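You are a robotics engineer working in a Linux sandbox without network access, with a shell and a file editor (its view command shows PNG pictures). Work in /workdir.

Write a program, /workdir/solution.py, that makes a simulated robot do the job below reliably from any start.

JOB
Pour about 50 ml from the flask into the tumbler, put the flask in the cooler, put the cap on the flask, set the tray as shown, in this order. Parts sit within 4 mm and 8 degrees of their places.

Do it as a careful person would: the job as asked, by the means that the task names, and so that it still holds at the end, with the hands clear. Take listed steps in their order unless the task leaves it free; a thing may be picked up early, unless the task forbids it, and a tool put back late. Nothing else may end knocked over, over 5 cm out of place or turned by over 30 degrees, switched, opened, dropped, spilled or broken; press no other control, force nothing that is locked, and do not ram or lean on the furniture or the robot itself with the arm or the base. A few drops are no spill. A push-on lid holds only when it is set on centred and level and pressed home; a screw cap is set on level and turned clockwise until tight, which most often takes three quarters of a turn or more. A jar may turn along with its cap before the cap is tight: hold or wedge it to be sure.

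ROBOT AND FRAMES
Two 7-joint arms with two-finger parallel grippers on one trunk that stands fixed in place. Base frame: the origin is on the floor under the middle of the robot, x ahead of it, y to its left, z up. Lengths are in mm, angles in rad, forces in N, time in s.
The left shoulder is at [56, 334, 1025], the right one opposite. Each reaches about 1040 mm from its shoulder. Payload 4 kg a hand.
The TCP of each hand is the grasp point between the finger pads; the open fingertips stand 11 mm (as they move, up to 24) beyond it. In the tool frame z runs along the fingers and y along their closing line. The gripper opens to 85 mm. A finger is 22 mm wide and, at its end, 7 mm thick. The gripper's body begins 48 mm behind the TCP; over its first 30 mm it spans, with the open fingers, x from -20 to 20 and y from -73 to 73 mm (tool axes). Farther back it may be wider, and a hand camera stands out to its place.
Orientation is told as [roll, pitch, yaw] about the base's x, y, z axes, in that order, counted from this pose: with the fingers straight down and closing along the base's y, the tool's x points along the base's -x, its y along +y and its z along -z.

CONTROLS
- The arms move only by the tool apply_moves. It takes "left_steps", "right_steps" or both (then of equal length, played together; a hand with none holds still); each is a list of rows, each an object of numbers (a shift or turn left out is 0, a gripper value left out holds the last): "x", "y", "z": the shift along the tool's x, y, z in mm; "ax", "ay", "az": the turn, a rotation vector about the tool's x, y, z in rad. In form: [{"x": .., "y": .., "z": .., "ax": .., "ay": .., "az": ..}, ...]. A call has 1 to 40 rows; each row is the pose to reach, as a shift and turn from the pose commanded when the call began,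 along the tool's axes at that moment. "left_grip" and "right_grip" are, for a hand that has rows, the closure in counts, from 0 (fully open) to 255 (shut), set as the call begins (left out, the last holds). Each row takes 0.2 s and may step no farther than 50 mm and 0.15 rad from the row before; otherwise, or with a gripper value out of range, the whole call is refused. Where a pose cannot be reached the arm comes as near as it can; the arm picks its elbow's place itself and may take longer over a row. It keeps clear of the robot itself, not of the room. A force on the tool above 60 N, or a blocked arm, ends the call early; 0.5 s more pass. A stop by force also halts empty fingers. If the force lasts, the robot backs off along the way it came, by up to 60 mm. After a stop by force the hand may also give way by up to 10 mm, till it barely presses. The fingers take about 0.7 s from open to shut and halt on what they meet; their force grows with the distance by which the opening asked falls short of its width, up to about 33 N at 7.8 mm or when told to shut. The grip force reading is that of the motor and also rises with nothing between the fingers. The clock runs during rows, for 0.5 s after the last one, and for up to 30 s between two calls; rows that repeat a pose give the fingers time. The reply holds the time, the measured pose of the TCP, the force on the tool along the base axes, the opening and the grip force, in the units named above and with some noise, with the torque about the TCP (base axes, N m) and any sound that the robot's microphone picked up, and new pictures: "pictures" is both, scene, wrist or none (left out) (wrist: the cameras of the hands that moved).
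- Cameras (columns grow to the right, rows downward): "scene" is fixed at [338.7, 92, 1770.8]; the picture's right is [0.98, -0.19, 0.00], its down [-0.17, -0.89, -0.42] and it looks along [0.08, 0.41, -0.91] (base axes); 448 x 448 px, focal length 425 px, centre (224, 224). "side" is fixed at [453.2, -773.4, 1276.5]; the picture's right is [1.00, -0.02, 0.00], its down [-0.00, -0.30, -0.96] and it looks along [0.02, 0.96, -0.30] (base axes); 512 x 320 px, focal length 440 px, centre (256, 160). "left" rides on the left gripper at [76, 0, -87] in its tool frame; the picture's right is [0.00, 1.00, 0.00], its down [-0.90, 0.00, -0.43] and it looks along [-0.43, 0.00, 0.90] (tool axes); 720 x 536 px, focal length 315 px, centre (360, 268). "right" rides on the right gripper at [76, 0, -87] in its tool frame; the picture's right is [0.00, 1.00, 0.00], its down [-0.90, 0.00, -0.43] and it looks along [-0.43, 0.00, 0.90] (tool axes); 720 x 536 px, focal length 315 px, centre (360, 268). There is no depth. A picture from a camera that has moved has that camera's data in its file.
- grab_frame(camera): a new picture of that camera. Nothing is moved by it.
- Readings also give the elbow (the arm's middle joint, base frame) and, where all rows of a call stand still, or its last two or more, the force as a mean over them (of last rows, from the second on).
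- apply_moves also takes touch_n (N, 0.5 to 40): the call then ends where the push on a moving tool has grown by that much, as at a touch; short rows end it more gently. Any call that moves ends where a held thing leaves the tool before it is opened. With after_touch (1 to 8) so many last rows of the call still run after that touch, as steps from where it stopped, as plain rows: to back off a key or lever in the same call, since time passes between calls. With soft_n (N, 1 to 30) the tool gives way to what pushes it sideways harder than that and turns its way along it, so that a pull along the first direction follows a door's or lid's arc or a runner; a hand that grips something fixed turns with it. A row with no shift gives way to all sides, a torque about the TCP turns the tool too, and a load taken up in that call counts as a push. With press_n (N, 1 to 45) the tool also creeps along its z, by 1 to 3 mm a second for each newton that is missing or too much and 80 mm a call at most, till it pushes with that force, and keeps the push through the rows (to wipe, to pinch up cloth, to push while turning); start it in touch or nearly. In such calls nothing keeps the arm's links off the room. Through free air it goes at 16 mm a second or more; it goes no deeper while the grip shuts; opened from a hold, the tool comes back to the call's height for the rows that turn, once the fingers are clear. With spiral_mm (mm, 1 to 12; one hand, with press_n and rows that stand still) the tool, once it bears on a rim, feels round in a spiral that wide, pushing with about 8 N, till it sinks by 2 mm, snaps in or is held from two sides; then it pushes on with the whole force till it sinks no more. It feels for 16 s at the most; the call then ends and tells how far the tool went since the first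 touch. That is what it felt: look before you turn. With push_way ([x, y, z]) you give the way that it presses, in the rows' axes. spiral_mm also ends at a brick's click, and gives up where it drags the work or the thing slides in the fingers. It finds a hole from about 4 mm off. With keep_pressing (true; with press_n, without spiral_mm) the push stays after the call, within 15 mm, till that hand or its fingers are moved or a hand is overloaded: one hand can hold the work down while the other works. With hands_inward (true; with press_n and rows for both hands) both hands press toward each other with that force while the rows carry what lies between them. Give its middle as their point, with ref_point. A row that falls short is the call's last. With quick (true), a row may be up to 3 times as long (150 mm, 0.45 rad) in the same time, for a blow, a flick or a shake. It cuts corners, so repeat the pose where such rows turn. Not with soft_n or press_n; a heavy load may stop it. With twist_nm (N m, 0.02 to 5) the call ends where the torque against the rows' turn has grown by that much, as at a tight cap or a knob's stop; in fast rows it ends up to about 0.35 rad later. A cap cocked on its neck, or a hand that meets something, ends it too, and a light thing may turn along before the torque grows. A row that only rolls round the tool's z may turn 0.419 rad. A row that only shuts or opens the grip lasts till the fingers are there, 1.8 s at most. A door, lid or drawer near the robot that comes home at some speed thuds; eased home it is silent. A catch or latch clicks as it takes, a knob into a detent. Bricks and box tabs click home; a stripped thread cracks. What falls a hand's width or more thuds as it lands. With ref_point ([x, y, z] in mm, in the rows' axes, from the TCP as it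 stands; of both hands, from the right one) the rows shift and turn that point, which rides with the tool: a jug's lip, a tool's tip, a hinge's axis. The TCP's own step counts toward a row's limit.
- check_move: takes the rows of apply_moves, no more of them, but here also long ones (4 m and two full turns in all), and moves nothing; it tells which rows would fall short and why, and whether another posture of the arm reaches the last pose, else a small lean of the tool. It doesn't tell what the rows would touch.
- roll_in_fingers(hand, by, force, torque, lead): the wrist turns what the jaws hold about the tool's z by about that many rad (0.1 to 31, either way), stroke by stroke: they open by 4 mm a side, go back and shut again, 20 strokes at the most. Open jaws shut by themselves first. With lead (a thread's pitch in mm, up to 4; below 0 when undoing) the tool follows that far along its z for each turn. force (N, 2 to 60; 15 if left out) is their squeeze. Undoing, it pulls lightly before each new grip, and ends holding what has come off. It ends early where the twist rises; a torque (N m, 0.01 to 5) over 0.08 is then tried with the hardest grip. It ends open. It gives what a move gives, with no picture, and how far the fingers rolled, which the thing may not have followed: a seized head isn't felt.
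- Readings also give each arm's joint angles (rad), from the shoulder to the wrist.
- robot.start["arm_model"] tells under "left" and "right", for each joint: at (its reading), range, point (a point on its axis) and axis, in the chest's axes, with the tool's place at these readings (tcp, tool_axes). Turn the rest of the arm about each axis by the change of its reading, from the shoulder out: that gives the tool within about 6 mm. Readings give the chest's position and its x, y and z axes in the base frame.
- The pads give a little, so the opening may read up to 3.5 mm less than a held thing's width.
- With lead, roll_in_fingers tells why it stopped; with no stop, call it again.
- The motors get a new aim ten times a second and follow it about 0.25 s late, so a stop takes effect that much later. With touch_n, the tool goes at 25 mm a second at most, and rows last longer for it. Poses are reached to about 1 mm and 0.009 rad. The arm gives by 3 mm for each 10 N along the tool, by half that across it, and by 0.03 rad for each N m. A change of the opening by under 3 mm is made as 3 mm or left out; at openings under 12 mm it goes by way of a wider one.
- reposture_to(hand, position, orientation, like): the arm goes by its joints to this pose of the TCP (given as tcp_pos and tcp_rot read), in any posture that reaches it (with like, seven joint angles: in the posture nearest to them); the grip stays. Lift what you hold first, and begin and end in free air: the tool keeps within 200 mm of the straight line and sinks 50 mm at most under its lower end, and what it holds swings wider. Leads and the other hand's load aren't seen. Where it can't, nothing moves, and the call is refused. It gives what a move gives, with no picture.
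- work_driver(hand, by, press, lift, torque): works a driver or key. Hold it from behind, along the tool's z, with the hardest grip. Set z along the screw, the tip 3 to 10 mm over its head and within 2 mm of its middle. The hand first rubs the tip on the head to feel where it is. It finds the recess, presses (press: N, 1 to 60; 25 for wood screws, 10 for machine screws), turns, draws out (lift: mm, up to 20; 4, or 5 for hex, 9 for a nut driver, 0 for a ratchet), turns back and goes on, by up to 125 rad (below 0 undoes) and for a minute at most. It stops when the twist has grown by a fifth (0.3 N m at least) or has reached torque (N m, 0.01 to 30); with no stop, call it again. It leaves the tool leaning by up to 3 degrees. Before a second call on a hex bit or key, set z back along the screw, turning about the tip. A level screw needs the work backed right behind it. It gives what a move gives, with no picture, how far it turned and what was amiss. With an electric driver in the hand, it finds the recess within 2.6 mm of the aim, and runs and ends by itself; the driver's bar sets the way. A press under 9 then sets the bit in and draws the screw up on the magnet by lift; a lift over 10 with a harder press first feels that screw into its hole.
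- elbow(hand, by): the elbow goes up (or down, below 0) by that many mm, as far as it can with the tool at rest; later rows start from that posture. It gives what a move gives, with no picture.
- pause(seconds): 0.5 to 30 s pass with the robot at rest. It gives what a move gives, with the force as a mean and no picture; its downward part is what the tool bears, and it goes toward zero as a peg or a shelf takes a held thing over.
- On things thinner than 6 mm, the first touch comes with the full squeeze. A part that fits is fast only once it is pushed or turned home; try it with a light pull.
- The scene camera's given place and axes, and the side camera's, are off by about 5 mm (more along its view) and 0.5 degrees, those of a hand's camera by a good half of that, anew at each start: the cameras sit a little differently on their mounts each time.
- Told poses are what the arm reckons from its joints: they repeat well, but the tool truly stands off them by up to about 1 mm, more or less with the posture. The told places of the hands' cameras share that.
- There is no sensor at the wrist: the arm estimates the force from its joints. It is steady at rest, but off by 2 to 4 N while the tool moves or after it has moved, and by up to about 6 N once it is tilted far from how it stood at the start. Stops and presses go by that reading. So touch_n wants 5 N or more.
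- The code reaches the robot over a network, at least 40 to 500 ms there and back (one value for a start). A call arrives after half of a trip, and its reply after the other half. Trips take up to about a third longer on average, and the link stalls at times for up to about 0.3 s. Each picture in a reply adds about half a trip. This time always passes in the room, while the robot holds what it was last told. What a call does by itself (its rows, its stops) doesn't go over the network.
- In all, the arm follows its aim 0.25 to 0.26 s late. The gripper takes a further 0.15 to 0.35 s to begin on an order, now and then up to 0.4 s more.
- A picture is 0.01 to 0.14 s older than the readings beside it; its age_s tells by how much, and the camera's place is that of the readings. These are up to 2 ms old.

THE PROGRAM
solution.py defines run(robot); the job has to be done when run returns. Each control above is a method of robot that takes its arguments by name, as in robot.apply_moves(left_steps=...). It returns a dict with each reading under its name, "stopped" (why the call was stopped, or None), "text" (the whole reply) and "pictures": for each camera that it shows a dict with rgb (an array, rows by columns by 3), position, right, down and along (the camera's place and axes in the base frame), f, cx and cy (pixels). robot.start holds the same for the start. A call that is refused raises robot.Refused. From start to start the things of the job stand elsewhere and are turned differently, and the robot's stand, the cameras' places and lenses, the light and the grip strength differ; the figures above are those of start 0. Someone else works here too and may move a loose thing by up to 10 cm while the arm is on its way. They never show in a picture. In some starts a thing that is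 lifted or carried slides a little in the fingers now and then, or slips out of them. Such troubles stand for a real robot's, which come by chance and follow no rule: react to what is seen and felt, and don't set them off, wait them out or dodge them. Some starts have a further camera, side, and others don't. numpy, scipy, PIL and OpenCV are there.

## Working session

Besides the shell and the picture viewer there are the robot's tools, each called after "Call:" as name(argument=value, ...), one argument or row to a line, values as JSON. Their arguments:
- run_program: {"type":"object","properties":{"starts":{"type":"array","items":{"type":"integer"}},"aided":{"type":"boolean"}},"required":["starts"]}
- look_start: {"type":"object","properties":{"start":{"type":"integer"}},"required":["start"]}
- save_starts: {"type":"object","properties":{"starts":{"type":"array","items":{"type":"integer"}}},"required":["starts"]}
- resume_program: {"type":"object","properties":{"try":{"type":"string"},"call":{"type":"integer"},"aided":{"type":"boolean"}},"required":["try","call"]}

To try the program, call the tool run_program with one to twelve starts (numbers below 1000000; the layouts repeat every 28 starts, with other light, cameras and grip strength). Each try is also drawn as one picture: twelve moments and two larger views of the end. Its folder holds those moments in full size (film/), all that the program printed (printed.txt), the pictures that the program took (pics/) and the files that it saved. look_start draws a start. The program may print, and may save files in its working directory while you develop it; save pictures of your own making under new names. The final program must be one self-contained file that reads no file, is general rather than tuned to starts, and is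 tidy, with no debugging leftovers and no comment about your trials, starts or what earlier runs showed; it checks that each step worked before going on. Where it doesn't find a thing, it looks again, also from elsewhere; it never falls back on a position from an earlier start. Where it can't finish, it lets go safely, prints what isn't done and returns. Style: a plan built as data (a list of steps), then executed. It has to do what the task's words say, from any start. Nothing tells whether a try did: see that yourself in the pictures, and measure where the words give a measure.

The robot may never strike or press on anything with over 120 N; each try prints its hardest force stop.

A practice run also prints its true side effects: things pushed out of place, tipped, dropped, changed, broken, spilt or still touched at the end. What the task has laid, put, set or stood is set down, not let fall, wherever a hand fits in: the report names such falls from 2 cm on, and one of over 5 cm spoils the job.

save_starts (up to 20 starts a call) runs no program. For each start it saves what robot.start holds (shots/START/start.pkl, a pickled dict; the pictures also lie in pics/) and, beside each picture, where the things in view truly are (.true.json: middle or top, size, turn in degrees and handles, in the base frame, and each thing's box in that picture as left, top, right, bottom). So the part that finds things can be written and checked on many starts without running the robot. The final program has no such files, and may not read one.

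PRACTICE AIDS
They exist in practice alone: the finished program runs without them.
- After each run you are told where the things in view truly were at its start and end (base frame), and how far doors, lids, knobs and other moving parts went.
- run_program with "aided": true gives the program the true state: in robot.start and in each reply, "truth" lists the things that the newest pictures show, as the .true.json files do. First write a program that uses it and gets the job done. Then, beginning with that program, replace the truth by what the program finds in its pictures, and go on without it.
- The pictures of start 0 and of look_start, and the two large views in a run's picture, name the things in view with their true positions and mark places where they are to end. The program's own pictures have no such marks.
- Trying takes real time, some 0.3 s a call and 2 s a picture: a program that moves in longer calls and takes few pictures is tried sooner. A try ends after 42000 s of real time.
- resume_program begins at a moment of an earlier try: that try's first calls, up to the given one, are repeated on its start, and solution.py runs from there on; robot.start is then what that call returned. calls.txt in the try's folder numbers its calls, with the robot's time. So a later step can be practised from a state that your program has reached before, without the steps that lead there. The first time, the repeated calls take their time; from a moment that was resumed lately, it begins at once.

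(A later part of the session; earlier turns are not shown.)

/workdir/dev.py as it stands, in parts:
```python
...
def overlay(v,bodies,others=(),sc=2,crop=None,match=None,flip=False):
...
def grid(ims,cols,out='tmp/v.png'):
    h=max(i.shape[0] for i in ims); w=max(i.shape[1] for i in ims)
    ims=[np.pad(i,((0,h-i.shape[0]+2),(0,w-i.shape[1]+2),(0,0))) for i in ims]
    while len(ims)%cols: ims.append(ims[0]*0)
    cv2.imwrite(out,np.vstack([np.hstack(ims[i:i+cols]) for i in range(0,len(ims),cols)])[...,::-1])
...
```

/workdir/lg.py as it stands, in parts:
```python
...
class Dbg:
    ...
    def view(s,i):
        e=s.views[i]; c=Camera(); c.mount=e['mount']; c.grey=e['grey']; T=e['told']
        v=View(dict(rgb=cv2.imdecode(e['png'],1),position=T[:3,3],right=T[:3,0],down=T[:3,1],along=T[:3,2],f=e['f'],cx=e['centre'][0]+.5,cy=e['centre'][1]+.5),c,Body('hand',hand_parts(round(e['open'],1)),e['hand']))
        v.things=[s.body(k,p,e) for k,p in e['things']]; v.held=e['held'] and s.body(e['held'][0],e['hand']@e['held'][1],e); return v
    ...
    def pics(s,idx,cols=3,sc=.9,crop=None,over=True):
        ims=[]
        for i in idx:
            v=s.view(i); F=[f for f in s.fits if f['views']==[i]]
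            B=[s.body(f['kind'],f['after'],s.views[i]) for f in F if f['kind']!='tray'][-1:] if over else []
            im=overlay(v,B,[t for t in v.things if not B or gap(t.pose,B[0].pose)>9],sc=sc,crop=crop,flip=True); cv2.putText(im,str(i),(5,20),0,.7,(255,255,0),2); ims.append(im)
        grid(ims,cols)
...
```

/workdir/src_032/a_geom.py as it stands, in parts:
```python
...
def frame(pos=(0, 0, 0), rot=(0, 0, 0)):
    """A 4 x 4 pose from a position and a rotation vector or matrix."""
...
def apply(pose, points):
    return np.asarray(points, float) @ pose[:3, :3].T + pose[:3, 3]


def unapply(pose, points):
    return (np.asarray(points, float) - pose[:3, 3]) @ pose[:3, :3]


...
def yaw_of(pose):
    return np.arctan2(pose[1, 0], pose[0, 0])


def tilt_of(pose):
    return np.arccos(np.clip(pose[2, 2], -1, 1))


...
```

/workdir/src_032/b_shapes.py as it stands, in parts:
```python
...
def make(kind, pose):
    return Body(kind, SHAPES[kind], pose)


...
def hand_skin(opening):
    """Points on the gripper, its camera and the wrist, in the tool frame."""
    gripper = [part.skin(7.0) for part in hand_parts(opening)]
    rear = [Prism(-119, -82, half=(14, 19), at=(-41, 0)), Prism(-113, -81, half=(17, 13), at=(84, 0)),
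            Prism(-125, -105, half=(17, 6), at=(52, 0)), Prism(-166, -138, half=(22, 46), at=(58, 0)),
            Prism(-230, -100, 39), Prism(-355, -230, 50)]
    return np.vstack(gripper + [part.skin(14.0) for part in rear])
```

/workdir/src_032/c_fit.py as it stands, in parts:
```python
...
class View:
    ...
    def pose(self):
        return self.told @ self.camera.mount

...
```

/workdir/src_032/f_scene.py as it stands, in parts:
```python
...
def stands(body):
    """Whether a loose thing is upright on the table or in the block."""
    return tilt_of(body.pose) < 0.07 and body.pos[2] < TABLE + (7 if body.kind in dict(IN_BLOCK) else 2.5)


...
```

Call:
run_program(
  starts=[0,5,9,12,14,20],
  aided=true,
)

```text
start 0: the program ran to its end; ended at 860 s after 471 calls; force stops 0; side effects: spilled 93 ml or g; something was spilt; picture: runs/036_start0/film.png
truly, at the start (base frame, mm): flask middle [547.0, 230.0, 809.0], turned 73.0 degrees; tumbler middle [662.0, 232.0, 774.0], turned -140.0 degrees; cooler top [548.0, 475.0, 748.0], turned 133.0 degrees; bamboo drinks tray middle [483.0, 486.0, 760.0], turned -47.0 degrees; wooden saucer middle [249.0, 579.0, 748.0], turned 128.0 degrees; wooden saucer middle [309.0, 650.0, 748.0], turned 89.0 degrees; blue tea cup middle [444.0, 840.0, 774.0], turned 106.0 degrees; drink stirrer middle [214.0, 678.0, 799.0], turned -45.0 degrees; drink stirrer middle [248.0, 711.0, 799.0], turned -45.0 degrees; smoked plum pot middle [615.0, 304.0, 758.0], turned 141.0 degrees; toothpick pot middle [739.0, 219.0, 769.0], turned 117.0 degrees; wooden pot lid middle [814.0, 419.0, 755.0], turned -99.0 degrees; carrying handle middle [203.0, 723.0, 833.0], turned -45.0 degrees; drilled block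 middle [216.0, 710.0, 756.0], turned 45.0 degrees; cap middle [477.0, 299.0, 748.0], turned -175.0 degrees; folded blue t-shirt middle [-71.0, 757.0, 770.0], turned -44.0 degrees
truly, at the end (base frame, mm): flask middle [549.0, 476.0, 817.0], turned 132.0 degrees; tumbler middle [396.0, 478.0, 778.0], turned 73.0 degrees; cooler top [549.0, 475.0, 748.0], turned 133.0 degrees; bamboo drinks tray middle [484.0, 486.0, 760.0], turned -47.0 degrees; wooden saucer middle [388.0, 531.0, 756.0], turned 82.0 degrees; wooden saucer middle [447.0, 587.0, 756.0], turned 116.0 degrees; blue tea cup middle [499.0, 561.0, 781.0], turned 73.0 degrees; drink stirrer middle [438.0, 497.0, 802.0], turned 20.0 degrees; drink stirrer middle [476.0, 530.0, 802.0], turned 1.0 degrees; smoked plum pot middle [523.0, 386.0, 766.0], turned 78.0 degrees; toothpick pot middle [598.0, 434.0, 777.0], turned -131.0 degrees; wooden pot lid middle [523.0, 386.0, 794.0], turned -86.0 degrees; carrying handle middle [484.0, 486.0, 836.0], turned -47.0 degrees; cap middle [549.0, 476.0, 881.0], turned -179.0 degrees; leaflet middle [628.0, 635.0, 873.0], turned -45.0 degrees; drilled block middle [328.0, 585.0, 765.0], turned 43.0 degrees
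The tumbler holds about 48 ml.
far stirrer: the hand did not arrive (drop 277); trying again
handle: the hand did not arrive (drop 384); trying again
finding t 24 | juice int 39 | flask in  12 0.9 | cap on th 35 0.0 | far sauce 21 0.5 | near sauc 21 0.2 | cup on th 22 1.0 | tumbler o 21 0.6 | plum pot 21 0.4 | lid on th 27 0.0 | toothpick 21 0.9 | far stirr 86 1.6 | near stir 21 2.0 | handle 99 0.0

start 5: the program ran to its end; ended at 1100 s after 536 calls; force stops 0; side effects: none; picture: runs/036_start5/film.png
truly, at the start (base frame, mm): flask middle [456.0, -455.0, 809.0], turned 178.0 degrees; tumbler middle [506.0, -358.0, 774.0], turned 174.0 degrees; cooler top [610.0, -147.0, 748.0], turned 90.0 degrees; bamboo drinks tray middle [570.0, -95.0, 760.0], turned -90.0 degrees; wooden saucer middle [415.0, 32.0, 748.0], turned -75.0 degrees; wooden saucer middle [534.0, 112.0, 748.0], turned 112.0 degrees; blue tea cup middle [623.0, 111.0, 774.0], turned 163.0 degrees; drink stirrer middle [558.0, 234.0, 799.0], turned -85.0 degrees; drink stirrer middle [606.0, 238.0, 799.0], turned -85.0 degrees; smoked plum pot middle [591.0, -366.0, 758.0], turned 175.0 degrees; toothpick pot middle [445.0, -62.0, 769.0], turned -11.0 degrees; wooden pot lid middle [595.0, -469.0, 755.0], turned 29.0 degrees; carrying handle middle [579.0, 276.0, 833.0], turned -85.0 degrees; drilled block middle [580.0, 258.0, 756.0], turned 5.0 degrees; cap middle [432.0, -238.0, 748.0], turned 160.0 degrees
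truly, at the end (base frame, mm): flask middle [611.0, -148.0, 817.0], turned -91.0 degrees; tumbler middle [528.0, 2.0, 794.0], turned -156.0 degrees; cooler top [610.0, -147.0, 748.0], turned 90.0 degrees; bamboo drinks tray middle [570.0, -95.0, 760.0], turned -90.0 degrees; wooden saucer middle [612.0, 4.0, 756.0], turned -75.0 degrees; wooden saucer middle [529.0, 3.0, 756.0], turned 112.0 degrees; blue tea cup middle [612.0, 4.0, 794.0], turned 148.0 degrees; drink stirrer middle [594.0, -58.0, 802.0], turned -23.0 degrees; drink stirrer middle [547.0, -58.0, 802.0], turned -45.0 degrees; smoked plum pot middle [530.0, -196.0, 766.0], turned -141.0 degrees; toothpick pot middle [619.0, -210.0, 777.0], turned 98.0 degrees; wooden pot lid middle [530.0, -196.0, 793.0], turned 60.0 degrees; carrying handle middle [570.0, -95.0, 836.0], turned -90.0 degrees; handle divider middle [510.0, -595.0, 809.0], turned -90.0 degrees; folded blue t-shirt middle [385.0, 486.0, 770.0], turned -89.0 degrees; scrubbing brush middle [365.0, -620.0, 779.0], turned -90.0 degrees
The tumbler holds about 50 ml.
far stirrer: the hand did not arrive (drop 317); trying again
handle: the hand did not arrive (drop 441); trying again
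finding t 40 | juice int 46 | flask in  12 1.0 | cap on th 30 0.0 | far sauce 21 0.7 | near sauc 21 0.3 | cup on th 25 0.4 | tumbler o 25 0.9 | plum pot 33 0.7 | lid on th 27 0.0 | toothpick 21 0.6 | far stirr 106 1.9 | near stir 21 1.3 | handle 104 0.0

start 9: the program ran to its end; ended at 3927 s after 1414 calls; force stops 0; side effects: none; picture: runs/036_start9/film.png
truly, at the start (base frame, mm): flask middle [360.0, -728.0, 809.0], turned 124.0 degrees; tumbler middle [290.0, -552.0, 774.0], turned -135.0 degrees; cooler top [512.0, -491.0, 748.0], turned 43.0 degrees; bamboo drinks tray middle [523.0, -427.0, 760.0], turned -137.0 degrees; wooden saucer middle [599.0, -213.0, 748.0], turned 96.0 degrees; wooden saucer middle [704.0, -318.0, 748.0], turned -110.0 degrees; blue tea cup middle [851.0, -178.0, 774.0], turned -46.0 degrees; drink stirrer middle [718.0, -219.0, 799.0], turned -137.0 degrees; drink stirrer middle [751.0, -254.0, 799.0], turned -137.0 degrees; smoked plum pot middle [375.0, -582.0, 758.0], turned 162.0 degrees; toothpick pot middle [376.0, -361.0, 769.0], turned 50.0 degrees; wooden pot lid middle [218.0, -671.0, 755.0], turned 83.0 degrees; carrying handle middle [764.0, -209.0, 833.0], turned -137.0 degrees; cap middle [345.0, -413.0, 748.0], turned -32.0 degrees; leaflet middle [706.0, -550.0, 873.0], turned -134.0 degrees; drilled block middle [750.0, -221.0, 756.0], turned -47.0 degrees
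truly, at the end (base frame, mm): flask middle [513.0, -492.0, 817.0], turned 132.0 degrees; tumbler middle [566.0, -329.0, 794.0], turned -91.0 degrees; cooler top [512.0, -491.0, 748.0], turned 43.0 degrees; bamboo drinks tray middle [523.0, -427.0, 760.0], turned -137.0 degrees; wooden saucer middle [566.0, -329.0, 756.0], turned 79.0 degrees; wooden saucer middle [623.0, -390.0, 756.0], turned -111.0 degrees; blue tea cup middle [622.0, -390.0, 794.0], turned 13.0 degrees; drink stirrer middle [566.0, -419.0, 802.0], turned 27.0 degrees; drink stirrer middle [534.0, -385.0, 802.0], turned 133.0 degrees; smoked plum pot middle [423.0, -466.0, 766.0], turned -139.0 degrees; toothpick pot middle [472.0, -541.0, 777.0], turned 169.0 degrees; wooden pot lid middle [423.0, -466.0, 793.0], turned 96.0 degrees; carrying handle middle [1025.0, -138.0, 748.0], turned 101.0 degrees; cap middle [513.0, -492.0, 881.0], turned 27.0 degrees; leaflet middle [706.0, -550.0, 873.0], turned -134.0 degrees
The tumbler holds about 47 ml.
far stirrer: the hand did not arrive (drop 280); trying again
handle: the hand did not arrive (drop 416); trying again
handle: the handle is not to be seen; trying again
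handle: the handle is not to be seen; trying again
handle: the handle is not to be seen; trying again
handle: the handle is not to be seen; trying again
FAILED handle Trouble('the handle is not to be seen') 1413
finding t 25 | juice int 40 | flask in  12 0.9 | cap on th 28 0.0 | far sauce 21 0.2 | near sauc 21 0.8 | cup on th 22 0.3 | tumbler o 27 0.6 | plum pot 21 0.7 | lid on th 27 0.0 | toothpick 22 0.2 | far stirr 116 0.2 | near stir 21 1.5

start 12: the program ran to its end; ended at 1783 s after 821 calls; force stops 0; side effects: dt handle is still touched; picture: runs/036_start12/film.png
truly, at the start (base frame, mm): flask middle [678.0, -456.0, 809.0], turned -76.0 degrees; tumbler middle [848.0, -324.0, 774.0], turned 102.0 degrees; cooler top [693.0, -83.0, 748.0], turned 96.0 degrees; bamboo drinks tray middle [648.0, -35.0, 760.0], turned -84.0 degrees; wooden saucer middle [635.0, 171.0, 748.0], turned -177.0 degrees; wooden saucer middle [812.0, 283.0, 748.0], turned 85.0 degrees; blue tea cup middle [771.0, 208.0, 774.0], turned -94.0 degrees; drink stirrer middle [602.0, 244.0, 799.0], turned -94.0 degrees; drink stirrer middle [650.0, 241.0, 799.0], turned -94.0 degrees; smoked plum pot middle [690.0, -247.0, 758.0], turned -142.0 degrees; toothpick pot middle [590.0, -262.0, 769.0], turned 68.0 degrees; wooden pot lid middle [590.0, -337.0, 755.0], turned 62.0 degrees; carrying handle middle [628.0, 283.0, 833.0], turned -94.0 degrees; folded blue t-shirt middle [485.0, 536.0, 770.0], turned -89.0 degrees; folded white t-shirt middle [491.0, 542.0, 750.0], turned -91.0 degrees; pink t-shirt middle [495.0, 807.0, 770.0], its own corners (two of the hem, then the upper outer ends) [[441.0, 791.0, 741.0], [453.0, 853.0, 741.0], [477.0, 903.0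, 741.0], [539.0, 790.0, 741.0]], the middle of its top edge [483.0, 858.0, 773.0], 21% lying open
truly, at the end (base frame, mm): flask middle [691.0, -83.0, 817.0], turned 6.0 degrees; tumbler middle [595.0, 56.0, 794.0], turned 42.0 degrees; cooler top [693.0, -83.0, 748.0], turned 96.0 degrees; bamboo drinks tray middle [648.0, -35.0, 760.0], turned -84.0 degrees; wooden saucer middle [677.0, 66.0, 756.0], turned 102.0 degrees; wooden saucer middle [596.0, 57.0, 756.0], turned 17.0 degrees; blue tea cup middle [678.0, 66.0, 794.0], turned -100.0 degrees; drink stirrer middle [620.0, -2.0, 802.0], turned -39.0 degrees; drink stirrer middle [667.0, 4.0, 802.0], turned -132.0 degrees; smoked plum pot middle [619.0, -139.0, 766.0], turned -90.0 degrees; toothpick pot middle [708.0, -145.0, 777.0], turned 122.0 degrees; wooden pot lid middle [619.0, -139.0, 793.0], turned 70.0 degrees; carrying handle middle [556.0, -678.0, 1107.0], turned 5.0 degrees; handle divider middle [610.0, -545.0, 809.0], turned -90.0 degrees; folded blue t-shirt middle [485.0, 536.0, 770.0], turned -89.0 degrees; scrubbing brush middle [465.0, -570.0, 779.0], turned -90.0 degrees
The tumbler holds about 49 ml.
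far stirrer: the hand did not arrive (drop 314); trying again
handle: the hand did not arrive (drop 436); trying again
handle: there is no clear way home for the hand; trying again
handle: there is no clear way home for the hand; trying again
handle: there is no clear way home for the hand; trying again
handle: there is no clear way home for the hand; trying again
FAILED handle Trouble('there is no clear way home for the hand') 744
finding t 37 | juice int 53 | flask in  12 1.3 | cap on th 36 0.0 | far sauce 24 0.4 | near sauc 21 0.5 | cup on th 21 1.0 | tumbler o 24 1.2 | plum pot 21 0.1 | lid on th 27 0.0 | toothpick 22 1.1 | far stirr 104 0.6 | near stir 21 0.5

start 14: the program ran to its end; ended at 1504 s after 725 calls; force stops 0; side effects: none; picture: runs/036_start14/film.png
truly, at the start (base frame, mm): flask middle [485.0, -458.0, 809.0], turned -57.0 degrees; tumbler middle [500.0, -348.0, 774.0], turned 91.0 degrees; cooler top [616.0, -209.0, 748.0], turned 91.0 degrees; bamboo drinks tray middle [575.0, -158.0, 760.0], turned -89.0 degrees; wooden saucer middle [473.0, 45.0, 748.0], turned -39.0 degrees; wooden saucer middle [531.0, 273.0, 748.0], turned 69.0 degrees; blue tea cup middle [567.0, 39.0, 774.0], turned 5.0 degrees; drink stirrer middle [542.0, 145.0, 799.0], turned -87.0 degrees; drink stirrer middle [590.0, 147.0, 799.0], turned -87.0 degrees; smoked plum pot middle [751.0, -538.0, 758.0], turned 22.0 degrees; toothpick pot middle [718.0, -459.0, 769.0], turned 15.0 degrees; wooden pot lid middle [691.0, -359.0, 755.0], turned 106.0 degrees; carrying handle middle [564.0, 186.0, 833.0], turned -87.0 degrees; drilled block middle [565.0, 168.0, 756.0], turned 3.0 degrees
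truly, at the end (base frame, mm): flask middle [617.0, -208.0, 817.0], turned -88.0 degrees; tumbler middle [533.0, -61.0, 794.0], turned 123.0 degrees; cooler top [616.0, -209.0, 748.0], turned 91.0 degrees; bamboo drinks tray middle [575.0, -158.0, 760.0], turned -89.0 degrees; wooden saucer middle [615.0, -58.0, 756.0], turned -37.0 degrees; wooden saucer middle [533.0, -60.0, 756.0], turned -4.0 degrees; blue tea cup middle [614.0, -59.0, 794.0], turned 6.0 degrees; drink stirrer middle [598.0, -120.0, 802.0], turned 53.0 degrees; drink stirrer middle [551.0, -123.0, 802.0], turned -44.0 degrees; smoked plum pot middle [537.0, -259.0, 766.0], turned 99.0 degrees; toothpick pot middle [625.0, -272.0, 777.0], turned 93.0 degrees; wooden pot lid middle [537.0, -259.0, 793.0], turned 107.0 degrees; carrying handle middle [727.0, -415.0, 748.0], turned -180.0 degrees; handle divider middle [510.0, -645.0, 809.0], turned -90.0 degrees; folded blue t-shirt middle [385.0, 436.0, 770.0], turned -89.0 degrees; scrubbing brush middle [365.0, -670.0, 779.0], turned -90.0 degrees
The tumbler holds about 48 ml.
far stirrer: the hand did not arrive (drop 302); trying again
handle: the hand did not arrive (drop 440); trying again
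handle: the hand did not arrive (out of reach); trying again
handle: the hand did not arrive (stopped in row 5 (right hand): the arm was blocked (hand on something outside); the commanded pose is now the measured one); trying again
handle: the hand did not arrive (out of reach); trying again
handle: the hand did not arrive (stopped in row 5 (right hand): the arm was blocked (hand on something outside); the commanded pose is now the measured one); trying again
FAILED handle Trouble('the hand did not arrive (out of reach)') 721
finding t 37 | juice int 46 | flask in  12 0.6 | cap on th 34 0.0 | far sauce 21 0.5 | near sauc 24 0.4 | cup on th 25 0.6 | tumbler o 21 0.7 | plum pot 21 0.7 | lid on th 27 0.0 | toothpick 21 0.3 | far stirr 108 0.3 | near stir 22 1.9

start 20: the program ran to its end; ended at 1102 s after 552 calls; force stops 0; side effects: none; picture: runs/036_start20/film.png
truly, at the start (base frame, mm): flask middle [533.0, -316.0, 809.0], turned 171.0 degrees; tumbler middle [688.0, -482.0, 774.0], turned -109.0 degrees; cooler top [672.0, -147.0, 748.0], turned 90.0 degrees; bamboo drinks tray middle [631.0, -96.0, 760.0], turned -90.0 degrees; wooden saucer middle [509.0, 139.0, 748.0], turned -14.0 degrees; wooden saucer middle [633.0, 131.0, 748.0], turned -87.0 degrees; blue tea cup middle [804.0, 214.0, 774.0], turned 101.0 degrees; drink stirrer middle [565.0, 247.0, 799.0], turned -100.0 degrees; drink stirrer middle [612.0, 239.0, 799.0], turned -100.0 degrees; smoked plum pot middle [648.0, -297.0, 758.0], turned 149.0 degrees; toothpick pot middle [501.0, 5.0, 769.0], turned -79.0 degrees; wooden pot lid middle [808.0, -391.0, 755.0], turned -17.0 degrees; carrying handle middle [595.0, 282.0, 833.0], turned -100.0 degrees; drilled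 block middle [592.0, 265.0, 756.0], turned -10.0 degrees; leaflet middle [842.0, -93.0, 873.0], turned -91.0 degrees; cap middle [575.0, -499.0, 748.0], turned 141.0 degrees
truly, at the end (base frame, mm): flask middle [674.0, -149.0, 817.0], turned 89.0 degrees; tumbler middle [589.0, 1.0, 794.0], turned -65.0 degrees; cooler top [672.0, -147.0, 748.0], turned 90.0 degrees; bamboo drinks tray middle [631.0, -96.0, 760.0], turned -90.0 degrees; wooden saucer middle [590.0, 2.0, 756.0], turned -29.0 degrees; wooden saucer middle [671.0, 1.0, 756.0], turned -117.0 degrees; blue tea cup middle [671.0, 2.0, 794.0], turned 87.0 degrees; drink stirrer middle [607.0, -59.0, 802.0], turned -180.0 degrees; drink stirrer middle [655.0, -58.0, 802.0], turned 164.0 degrees; smoked plum pot middle [592.0, -196.0, 766.0], turned -151.0 degrees; toothpick pot middle [681.0, -210.0, 777.0], turned 12.0 degrees; wooden pot lid middle [592.0, -196.0, 793.0], turned 29.0 degrees; carrying handle middle [631.0, -96.0, 836.0], turned -90.0 degrees; handle divider middle [560.0, -595.0, 809.0], turned -90.0 degrees; folded blue t-shirt middle [435.0, 486.0, 770.0], turned -89.0 degrees; scrubbing brush middle [415.0, -620.0, 779.0], turned -90.0 degrees
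The tumbler holds about 47 ml.
far stirrer: the hand did not arrive (drop 322); trying again
handle: the hand did not arrive (drop 445); trying again
finding t 36 | juice int 60 | flask in  12 2.3 | cap on th 38 0.0 | far sauce 24 1.2 | near sauc 21 0.2 | cup on th 21 0.5 | tumbler o 24 1.0 | plum pot 21 0.2 | lid on th 28 0.0 | toothpick 21 0.5 | far stirr 105 0.5 | near stir 21 0.4 | handle 116 0.0
```

```bash
cd /workdir && python lg.py 036_start0 376 445 | grep -v -e check_move -e reposture | cut -c1-150; python - <<'E'
from lg import *
D=Dbg('036_start0'); idx=[i for i,v in enumerate(D.views) if 378<v['n']<450]; print(idx)
idx=[idx[0],idx[1],idx[5]]+idx[-9:]
D.pics(idx,cols=4,sc=.46,over=False)
E
```

```text
376 l take/close_on view[105] handle 0.64 [-0.    0.14  0.23] 0.5d
377 l close_on/grip  {'left_grip': 254} [198.8 724.2 922.9] w20.8 F[0.1, -0.1, 0.0] 
378 l rise/move   [199.  723.8 967.4] w20.8 F[0.6, 0.3, -1.9] 
379 l close_on/watch view[106] handle 0.67 [ 0.59 -1.17  0.14] 0.3d handle 0.66 [-0.5   0.33  0.96] 0.3d handle 0.52 [ 0.47 -0.52  3.17] 0.4d handle 0
381 l go/travel   [198.9 723.7 989.1] w20.8 F[0.6, -0.1, -1.3] 
382 l go/travel  {'left_grip': 166} [ 198.7  724.1 1030.6] w29.6 F[0.7, 0.2, -1.5] 
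383 l go/travel  {'left_grip': 254} [ 198.7  724.1 1030.4] w0.0 F[0.8, -0.1, -1.8] 
384 l empty_hand/grip  {'left_grip': 254} [ 198.7  724.1 1030.4] w0.0 F[0.8, 0.0, -1.3] 
385 l rise/move   [ 198.5  723.4 1090.2] w0.0 F[-0.2, 0.5, -0.9] 
387 l go/travel  {'left_grip': 2} [ 201.8  730.8 1032.2] w84.4 F[-0.7, 0.6, 0.8] 
388 l look_round/look view[107]
390 l go/travel  {'left_grip': 2} [323.2 612.8 970.1] w84.4 F[-1.7, 1.0, -0.9] 
391 l look_round/look view[108]
393 l go/travel  {'left_grip': 2} [285.8 581.7 969.9] w84.4 F[-1.5, 0.4, -1.3] 
394 l look_round/look view[109]
396 l go/travel  {'left_grip': 2} [  83.9  721.  1006.8] w84.4 F[-1.0, -1.9, 0.0] 
397 l look_round/look view[110]
399 l go/travel  {'left_grip': 2} [ 198.6  696.5 1017.1] w84.4 F[-2.2, 0.8, -2.2] 
400 l look_round/look view[111]
402 l go/travel  {'left_grip': 2} [293.9 626.6 963. ] w84.4 F[-2.3, 0.4, -1.1] 
403 l look_round/look view[112]
405 l go/travel  {'left_grip': 2} [277.1 583.4 930.5] w84.4 F[-1.8, 0.1, -2.9] 
406 l look_round/look view[113]
408 l go/travel  {'left_grip': 2} [ 81.1 709.7 964.4] w84.4 F[-1.1, -2.1, -0.8] 
409 l look_round/look view[114]
410 l travel/lift_elbow elbow {'hand': 'left', 'by': 36.58414776416794} [ 80.8 709.6 964.4] w84.4 F[0.4, -1.6, -1.8] 
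412 l rest/travel   [  59.7  689.3 1024.6] w84.4 F[-0.6, -1.4, -1.1] 
414 l rest/travel   [  37.4  668.5 1084.7] w84.4 F[1.7, -0.8, 1.2] 
422 l go/travel  {'left_grip': 2} [ 483.   505.4 1040.8] w84.4 F[-1.4, 0.6, 0.5] 
423 l review/look view[115]
425 l go/travel  {'left_grip': 2} [ 480.4  430.1 1036.7] w84.4 F[-0.5, 0.0, -0.9] 
426 l review/look view[116]
428 l go/travel  {'left_grip': 2} [ 502.1  486.5 1041. ] w84.4 F[-0.5, 0.3, -1.8] 
429 l review/look view[117]
431 l go/travel  {'left_grip': 2} [626.5 176.7 996.7] w84.4 F[-1.2, -1.3, -1.5] 
432 l look_aside/look view[118]
434 l go/travel  {'left_grip': 2} [733.1 346.1 996.7] w84.4 F[-0.1, -0.9, 0.2] 
435 l look_aside/look view[119]
437 l go/travel  {'left_grip': 2} [ 245.2  681.8 1003. ] w84.4 F[1.1, -0.5, -1.1] 
438 l look_aside/look view[120]
440 l go/travel  {'left_grip': 2} [351.9 748.9 996.7] w84.4 F[-1.3, 1.8, -0.5] 
441 l look_aside/look view[121]
443 l go/travel  {'left_grip': 158} [199.6 698.7 976.1] w32.8 F[-0.6, 0.6, 0.7] 
444 l fetch/take view[122] handle 0.69 [-1.14 -0.19  0.2 ] 0.9d
[106, 107, 108, 109, 110, 111, 112, 113, 114, 115, 116, 117, 118, 119, 120, 121, 122, 123]
```

View /workdir/tmp/v.png

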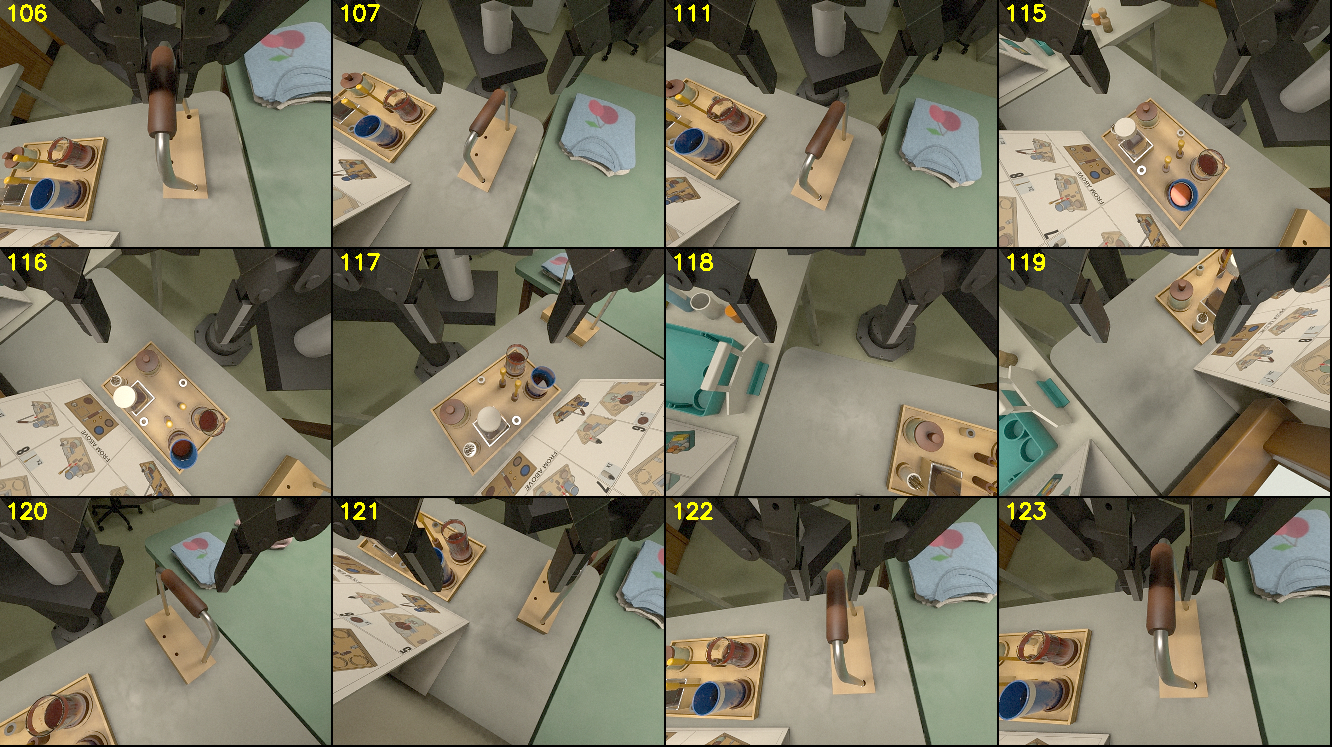

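```bash
cd /workdir && python lg.py 036_start0 445 462 | grep -v -e check_move -e reposture | cut -c1-170; python - <<'E'
from lg import *
D=Dbg('036_start0')
h=[b for b in D.view(123).things if b.kind=='handle'][0]; print(h.pos,np.degrees(tilt_of(h.pose)),h.pose[:3,2],stands(h))
print([(e['n'],[ (t['name'][-6:],t['centre'],t.get('tilt')) for t in e['truth'] or () if 'block' in t['name'] or 'carry' in t['name']]) for e in D.log[444:458] if e['control']=='grab_frame'])
ims=[overlay(D.view(i),[],sc=.46,flip=True) for i in (123,124,125,126)]
for r,a in (('036_start9',416),('036_start12',436),('036_start14',440)):
    D=Dbg(r); idx=[i for i,v in enumerate(D.views) if v['n']>a]; print(r,idx[0],len(D.views))
    print([(e['n'],t['centre'],t.get('tilt')) for e in D.log[a:a+30] for t in e['truth'] or () if 'carry' in t['name']][:2])
    for i in idx[:4]: ims.append(overlay(D.view(i),[],sc=.46,flip=True))
grid(ims,4)
E
```

```text
445 l take/move   [199. 699. 976.] w32.8 F[-1.5, 0.7, -0.5] 
446 l take/move  {'touch_n': 8} [198.8 699.1 941.3] w32.8 F[-0.4, -0.7, -0.9] 
447 l take/close_on view[123] handle 0.65 [-0.13  0.34  0.26] 0.1d
448 l close_on/grip  {'left_grip': 254} [198.8 699.1 941.5] w20.8 F[-0.4, -0.3, -0.6] 
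449 l rise/move   [199.1 698.6 986.9] w20.8 F[-1.0, -0.1, -4.4] 
450 l close_on/watch view[124] handle 0.57 [ 0.29 -0.22  0.51] 0.1d handle 0.60 [ 0.45 -0.81  2.15] 0.2d handle 0.43 [ 0.32 -1.01  5.62] 0.1d handle 0.31 [ 3.87  2.42 -0.
452 l go/travel   [480.  488.4 964.6] w20.8 F[0.0, 0.5, -1.3] 
453 l seat/watch view[125] tray 0.77 [ 0.96  0.08 -0.02] 0.0d handle 0.64 [0.39 2.89 0.91] 1.0d handle 0.55 [ 0.89  3.16 -0.78] 1.2d handle 0.58 [0.48 2.6  7.78] 0.9d han
454 l seat/move   [479.7 488.6 964.2] w20.8 F[-0.4, 0.2, -2.3] 
455 l seat/move  {'touch_n': 6} [480.2 488.7 946. ] w20.8 F[-0.6, -0.8, -1.6] 
456 l seat/watch view[126] tray 0.75 [ 0.1  -1.01 -0.1 ] 0.0d handle 0.62 [0.4  2.45 0.03] 1.0d handle 0.67 [-0.04 -0.44  0.32] 0.2d handle 0.61 [-0.46 -0.18  7.73] 0.4d 
457 l seat/move   [480.2 488.4 946. ] w20.8 F[-1.5, -0.5, -1.5] 
458 l seat/move  {'touch_n': 6} [479.9 488.1 926.4] w20.8 F[-0.1, 1.6, -0.8] {'stopped': "stopped in row 17 (left hand): the force on the tool changed by as much as was a
459 l seat/watch view[127] handle 0.52 [0.5  1.76 0.  ] 0.8d handle 0.55 [-0.4   0.43  0.27] 0.1d handle 0.54 [0.39 0.84 8.23] 0.7d handle 0.45 [ 1.53  3.16 -0.47] 1.0d h
460 l release/grip  {'left_grip': 169} [480.  488.1 926.4] w28.4 F[-0.3, 1.5, -1.0] 
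461 l release/move   [479.6 488.3 961.4] w28.4 F[-0.9, -0.3, 0.5] 
[201.41 721.03 765.1 ] 8.162952351628867 [ 0.   -0.14  0.99] False
[(444, [('handle', [203.0, 710.0, 853.0], 8), (' block', [215.0, 710.0, 756.0], 0)]), (447, [('handle', [203.0, 710.0, 853.0], 8), (' block', [215.0, 710.0, 756.0], 0)]), (450, [('handle', [203.0, 710.0, 898.0], 8), (' block', [220.0, 697.0, 793.0], 15)]), (453, [('handle', [484.0, 488.0, 875.0], 1), (' block', [328.0, 585.0, 765.0], 14)]), (456, [('handle', [484.0, 487.0, 857.0], 0), (' block', [328.0, 585.0, 765.0], 14)])]
036_start9 113 325
[(416, [1025.0, -138.0, 748.0], 88), (417, [1025.0, -138.0, 748.0], 88)]
036_start12 115 165
[(436, [614.0, 173.0, 774.0], 96), (437, [614.0, 173.0, 774.0], 96)]
036_start14 111 167
[(440, [589.0, 261.0, 766.0], 102), (441, [589.0, 261.0, 766.0], 102)]
```

View /workdir/tmp/v.png

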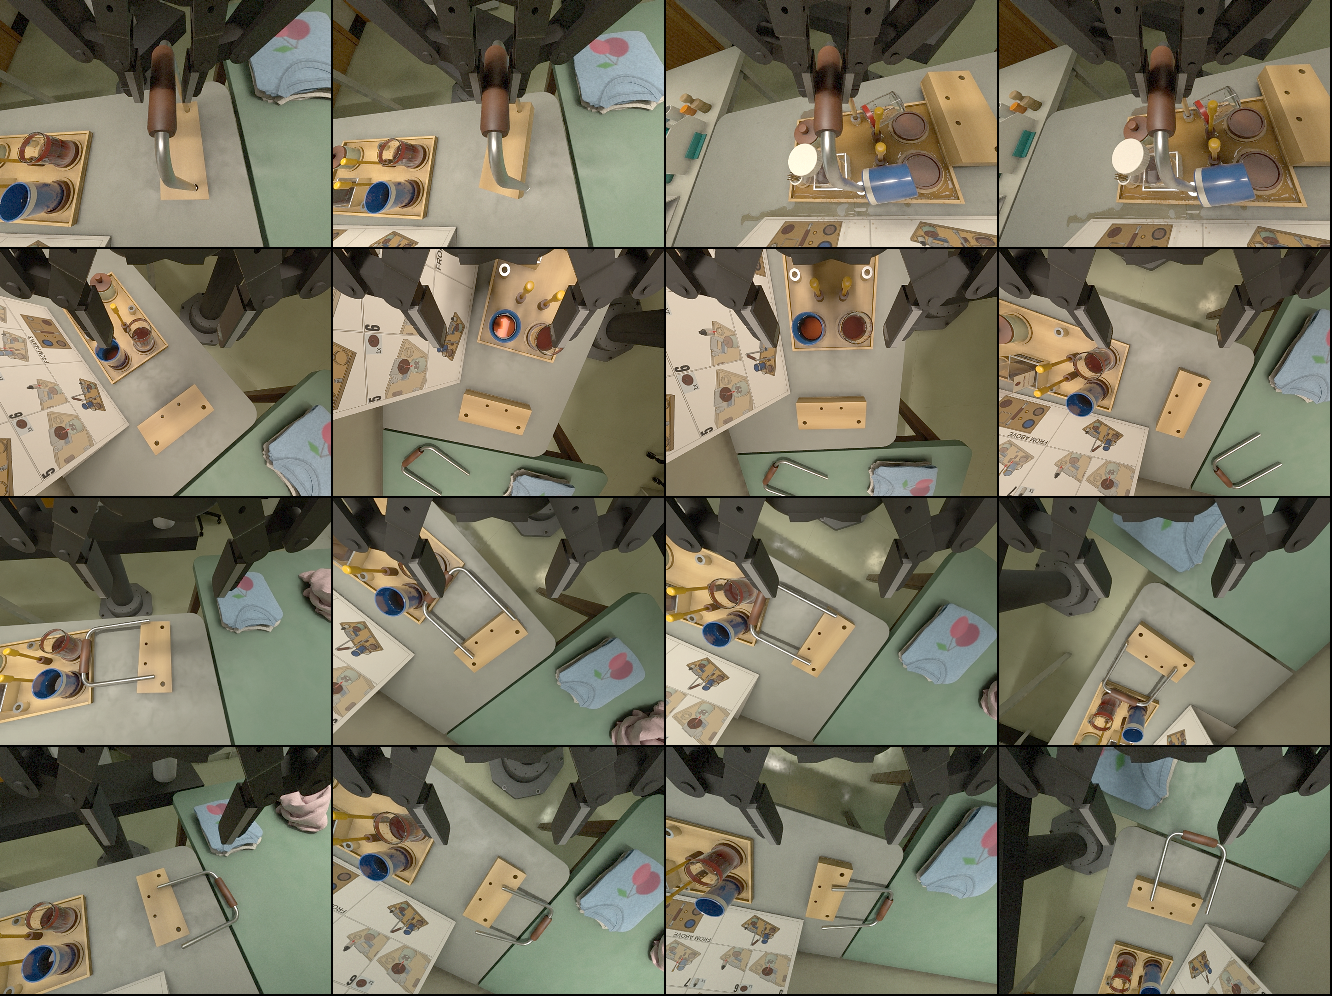

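```bash
cd /workdir && python lg.py 036_start12 436 760 | grep -v -e check_move -e reposture -e look -e "left_grip': 2}" -e "right_grip': 2}" -e lift_elbow | cut -c1-150 | head -48; echo; python lg.py 036_start14 440 725 | grep -v -e check_move -e reposture -e look -e "left_grip': 2}" -e "right_grip': 2}" -e lift_elbow | cut -c1-150 | head -40
```

```text
436 l empty_hand/grip  {'left_grip': 254} [ 624.2  287.5 1023.3] w0.0 F[1.2, 1.9, 1.1] 
437 l rise/move   [ 624.1  286.9 1082.8] w0.0 F[0.0, 1.8, 0.7] 
484 l rest/travel   [580.7 249.6 983.4] w84.8 F[1.0, 2.4, 0.5] 
526 l rest/travel   [491.2 282.6 949.6] w84.8 F[0.6, 1.5, 2.4] 
558 r go/travel  {'right_grip': 191} [547.4 140.2 821.3] w21.6 F[0.6, 0.4, 0.0] 
559 r lay_anew/take view[142] handle 0.62 [-0.19 -0.62 -0.12] 0.1d
560 r take/move   [547.5 139.8 823.9] w21.6 F[0.6, 0.3, -1.1] 
561 r take/move  {'touch_n': 8} [547.7 139.5 788.1] w21.6 F[0.3, 0.4, 2.4] 
562 r take/close_on view[143] handle 0.64 [ 0.25  0.06 -0.1 ] 0.1d
563 r close_on/grip  {'right_grip': 254} [547.8 139.5 788.4] w10.0 F[0.0, -0.2, 2.8] 
564 r rise/move   [547.1 140.3 833. ] w10.0 F[0.0, 0.0, -2.6] 
565 r close_on/watch view[144] handle 0.72 [-0.32 -0.07 -0.31] 0.5d handle 0.72 [-0.33 -0.15 -0.2 ] 0.4d handle 0.60 [-0.39  0.13  0.49] 0.2d handle 0
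568 r go/travel   [ 646.9 -269.9  831.4] w10.0 F[-0.3, -0.1, 0.7] 
569 r lay_anew/move   [ 647.6 -269.7  781.7] w10.0 F[0.8, 0.0, 0.2] 
570 r lay_anew/move  {'touch_n': 6} [ 648.5 -269.4  766.1] w10.0 F[0.8, 1.1, 2.1] {'stopped': "stopped in row 14 (right hand): the force on the tool c
571 r release/grip  {'right_grip': 203} [ 648.  -269.5  765.8] w17.6 F[2.0, 1.1, 2.4] 
572 r release/move   [ 648.4 -269.8  800.9] w17.6 F[0.6, 1.7, 0.2] 
573 r rise/move   [ 648.2 -270.4  845.7] w17.6 F[0.3, 1.7, -0.8] 
605 r rest/travel   [ 527.2 -254.5  949.7] w84.5 F[0.8, -0.3, 0.2] 
618 r go/travel  {'right_grip': 158} [ 599.2 -334.   800.4] w32.7 F[0.0, 0.6, 0.7] 
619 r fetch/take view[153] handle 0.42 [-0.37  0.07 -0.06] 0.1d
620 r take/move   [ 599.2 -334.   800.6] w32.7 F[0.1, 0.5, 0.8] 
621 r take/move  {'touch_n': 8} [ 599.1 -334.5  765.5] w32.7 F[0.2, -0.1, 2.3] 
622 r take/close_on view[154] handle 0.42 [ 0.16  0.08 -0.14] 0.0d
623 r close_on/grip  {'right_grip': 254} [ 598.9 -334.5  765.9] w20.8 F[0.0, -0.1, 2.9] 
624 r rise/move   [ 599.2 -335.   783.9] w20.8 F[0.2, 1.0, -1.4] 
625 r close_on/watch view[155] handle 0.39 [-0.82 -3.66  0.48] 1.3d handle 0.38 [-0.86 -3.52  0.68] 1.3d handle 0.39 [-4.5  -1.57  1.52] 0.5d handle 0
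628 r go/travel   [ 647.9  -50.6 1004. ] w20.8 F[-0.3, 1.7, -1.7] 
629 r go/travel   [648.3 -50.9 951.2] w20.8 F[-0.3, 2.5, -2.0] 
630 r seat/watch view[156] tray 0.67 [0.34 0.6  0.47] 0.1d handle 0.50 [-3.77 -2.34  0.4 ] 0.8d handle 0.54 [-0.1   1.26  0.12] 1.5d handle 0.39 [-1.0
631 r seat/move   [650.8 -48.9 950.9] w20.8 F[-1.3, 1.6, -2.2] 
632 r seat/move  {'touch_n': 6} [650.6 -49.  935.7] w20.8 F[-1.2, 1.8, -1.0] 
633 r seat/watch view[157] tray 0.77 [-0.07 -0.48  0.27] 0.0d handle 0.52 [-3.51 -2.02  0.3 ] 0.7d handle 0.53 [ 0.31  0.08 -0.07] 0.3d handle 0.52 [-
634 r seat/move   [651.5 -49.6 935.7] w20.8 F[-1.1, 1.4, -1.6] 
635 r seat/move  {'touch_n': 6} [652.4 -49.7 931.9] w20.8 F[0.2, 1.7, 0.0] {'stopped': "stopped in row 7 (right hand): the force on the tool changed b
636 r seat/watch view[158] handle 0.52 [-3.67 -2.04  0.46] 0.8d handle 0.53 [-0.09 -0.38  0.22] 0.4d handle 0.47 [-0.95 -1.08  4.58] 0.7d handle 0.40 
637 r rise/move   [651.1 -49.1 950. ] w20.8 F[-0.4, 1.8, -3.6] 
638 r seat/watch view[159] tray 0.73 [ 0.12  0.08 -0.  ] 0.0d handle 0.53 [-3.53 -1.98  0.24] 0.6d handle 0.55 [ 0.33 -0.44 -0.03] 0.2d handle 0.49 [ 
639 r seat/move   [650.9 -49.  950.2] w20.8 F[-0.2, 1.4, -2.5] 
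640 r seat/move  {'touch_n': 6} [651.  -49.2 932.2] w20.8 F[-1.5, 2.3, 0.9] {'stopped': "stopped in row 16 (right hand): the force on the tool changed
641 r seat/watch view[160] handle 0.54 [-3.77 -1.9   0.36] 0.6d handle 0.55 [-0.21 -0.25  0.22] 0.1d handle 0.45 [-0.3   1.04  4.31] 0.4d handle 0.38 
642 r rise/move   [650.7 -48.  949.8] w20.8 F[-0.9, 2.4, -3.3] 
643 r seat/watch view[161] tray 0.71 [0.12 0.16 0.01] 0.0d handle 0.51 [-3.8  -1.83  0.31] 0.5d handle 0.50 [ 0.13 -0.55  0.17] 0.2d handle 0.48 [ 0.1
644 r seat/move   [652.1 -48.8 949.7] w20.8 F[-0.7, 2.3, -2.5] 
645 r seat/move  {'touch_n': 6} [652.9 -49.1 932.3] w20.8 F[-1.1, 0.8, 0.2] {'stopped': "stopped in row 16 (right hand): the force on the tool changed
646 r seat/watch view[162] handle 0.52 [-3.87 -0.78  0.47] 0.6d handle 0.53 [ 0.31 -0.44  0.39] 0.3d handle 0.47 [0.08 0.77 5.84] 0.4d handle 0.40 [4.
647 r rise/move   [652.4 -48.2 950.6] w20.5 F[-0.6, 1.2, -4.3] 
648 r seat/watch view[163] tray 0.73 [-0.06 -0.    0.12] 0.0d handle 0.48 [-3.71  0.51  0.43] 0.5d handle 0.49 [0.26 0.82 0.04] 0.3d handle 0.46 [0.04

440 r empty_hand/grip  {'right_grip': 254} [ 560.5  182.5 1023.7] w0.0 F[-1.7, 0.0, 0.5] 
441 r rise/move   [ 561.3  182.3 1083.1] w0.0 F[0.2, 0.0, 0.7] 
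474 l rest/travel   [468.2 343.7 950.4] w84.3 F[-0.2, 1.0, -2.6] 
484 l rest/travel   [529.6 381.1 950.8] w84.3 F[-0.7, 0.4, -2.5] 
512 r go/travel  {'right_grip': 191} [518.2 274.  810.1] w21.8 F[-2.0, -0.7, 1.9] 
513 r lay_anew/take view[126] handle 0.64 [ 0.39 -0.44  0.07] 0.0d
514 r take/move   [519.2 274.1 809.9] w21.8 F[-0.9, 0.0, 0.6] 
515 r take/move  {'touch_n': 8} [519.8 274.1 774.4] w21.8 F[-0.6, -0.1, 1.3] 
516 r take/close_on view[127] handle 0.58 [-0.83 -0.06 -0.  ] 0.2d
517 r close_on/grip  {'right_grip': 254} [519.9 274.1 774.8] w9.9 F[-0.3, -0.1, 1.7] 
518 r rise/move   [519.3 273.7 792.8] w9.9 F[0.4, -1.1, -0.9] 
519 r close_on/watch view[128] handle 0.58 [ 0.09 -0.45 -1.61] 0.4d handle 0.57 [ 0.2  -0.57 -1.63] 0.4d handle 0.56 [-0.79  8.66 -3.93] 0.8d handle 0
522 r go/travel   [ 744.  -347.   973.6] w9.9 F[-1.3, -1.1, 0.9] 
523 r go/travel   [ 743.9 -346.8  829.9] w9.9 F[-0.7, 0.7, 0.0] 
524 r lay_anew/move   [ 743.  -347.1  781.9] w9.9 F[-0.5, -0.2, -0.1] 
525 r lay_anew/move  {'touch_n': 6} [ 743.1 -347.3  762.5] w9.9 F[-2.9, 0.2, 2.5] 
526 r release/grip  {'right_grip': 203} [ 742.9 -347.3  762.5] w17.7 F[-2.8, -0.5, -0.6] 
527 r release/move   [ 742.9 -347.3  795.4] w17.7 F[-0.3, -0.6, -0.5] 
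528 r rise/move   [ 743.5 -348.   840.6] w17.7 F[-0.1, -1.7, -0.5] 
531 r rest/travel   [ 713.8 -349.1  949.9] w17.7 F[-0.7, 1.6, 0.6] 
551 r rest/travel   [ 542.7 -276.3  983.6] w84.3 F[-0.3, -0.5, 1.6] 
569 r rest/travel   [ 575.8 -399.2  949.9] w84.3 F[0.4, 1.2, -0.3] 
579 r go/travel  {'right_grip': 158} [ 788.9 -403.7  807.9] w29.6 F[-39.1, 9.0, 7.2] 
621 r rest/travel   [ 542.4 -275.3  982.7] w84.0 F[0.6, 0.0, 0.6] {'stops so far': 1}
639 r rest/travel   [ 576.4 -399.   950.1] w84.0 F[-0.7, -1.5, 0.5] {'stops so far': 1}
649 r go/travel  {'right_grip': 158} [ 788.8 -403.2  808.6] w29.6 F[-37.9, 9.8, 8.1] {'stops so far': 1}
691 r rest/travel   [ 541.7 -276.4  984.3] w84.3 F[0.8, -0.9, 0.4] {'stops so far': 2}
710 r rest/travel   [ 575.9 -398.4  950.5] w84.3 F[1.2, -1.0, 2.0] {'stops so far': 2}
720 r go/travel  {'right_grip': 158} [ 789.4 -402.4  808.8] w28.9 F[-38.1, 9.0, 9.8] {'stops so far': 2}
722 r rest/travel   [ 775.1 -411.2  949.2] w32.0 F[-0.3, 0.0, 0.7] {'stops so far': 2}
```

```bash
cd /workdir && python - <<'E'
from lg import *
D=Dbg('036_start14'); e=D.log[579]; T=D.views[-1]['table']; P=e['pose']
print('14: tool axes',P[:3,:3].T.round(2).tolist(),'q',e['q'],'table',T[:3,3],'wrist in table',unapply(T,P[:3,3]-310*P[:3,2]),'cam',unapply(T,apply(P,(80,0,-150))))
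r=e['steps'][-1]; G=e['aim']@frame([r[c] for c in 'xyz'],[r['a'+c] for c in 'xyz']); print(' goal',G[:3,3],G[:3,2], 'max y',unapply(T,apply(P,hand_skin(30)))[:,1].max(),unapply(T,apply(G,hand_skin(30)))[:,1].max())
D=Dbg('036_start12')
for e in D.log[649:745]:
    if e['control']=='apply_moves' and ('touch_n' in e['opt'] or e['by'][-3] not in('move','rise')): print(e['n'],e['by'][-5:-2],e['pose'][:3,3].round(0),e['open'],np.round(e['force']).tolist(),np.round(e['q'],1).tolist() if e['n']>700 else '')
ims=[]
for i in (155,156,158,163):
    v=D.view(i); F=[f for f in D.fits if f['views']==[i] and f['kind']=='handle']; ims.append(overlay(v,[make('handle',max(F,key=lambda f:f['s'])['after'])],sc=.9,flip=True))
    t=[t for t in D.log[D.views[i]['n']]['truth'] if 'carry' in t['name']]; b=make('handle',max(F,key=lambda f:f['s'])['after']); print(i,t and (t[0]['centre'],t[0]['yaw'],t[0]['tilt']),b.middle,np.degrees([yaw_of(b.pose),tilt_of(b.pose)]))
grid(ims,2)
E
```

```text
14: tool axes [[-0.03, -0.95, 0.32], [-0.97, -0.05, -0.23], [0.24, -0.32, -0.92]] q [ 0.04  1.08  0.    0.92  0.41  0.94 -1.81] table [ 628.57 -139.57  740.01] wrist in table [164.29  87.29 352.57] cam [291.26 123.02 231.73]
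 goal [ 800.37 -412.08  807.06] [ 0.19 -0.33 -0.92] max y 206.3490758849908 221.8423898115834
649 ['seat', 'move', 'follow'] [650. -48. 951.] 20.5 [-0.0, 2.0, -4.0] 
650 ['seat', 'move', 'follow'] [651. -49. 914.] 20.5 [-2.0, 2.0, -1.0] 
652 ['g', 'put', 'release'] [650. -49. 914.] 28.4 [-1.0, 1.0, -2.0] 
653 ['release', 'move', 'follow'] [649. -85. 915.] 28.4 [0.0, 3.0, -2.0] 
654 ['g', 'put', 'press'] [649. -85. 915.] 20.0 [0.0, 3.0, -2.0] 
656 ['rest', 'travel', 'follow'] [619. -87. 976.] 20.0 [1.0, 2.0, -3.0] 
155 ([676.0, -340.0, 766.0], -180.0, 88) [ 674.49 -338.07  752.12] [177.81  77.66]
156 ([645.0, -31.0, 873.0], 96.0, 4) [645.97 -35.79 874.1 ] [96.    1.36]
158 ([648.0, -30.0, 854.0], 97.0, 4) [647.64 -29.96 854.8 ] [96.49  4.03]
163 ([648.0, -24.0, 872.0], 96.0, 6) [647.94 -23.36 873.67] [96.33  7.16]
```

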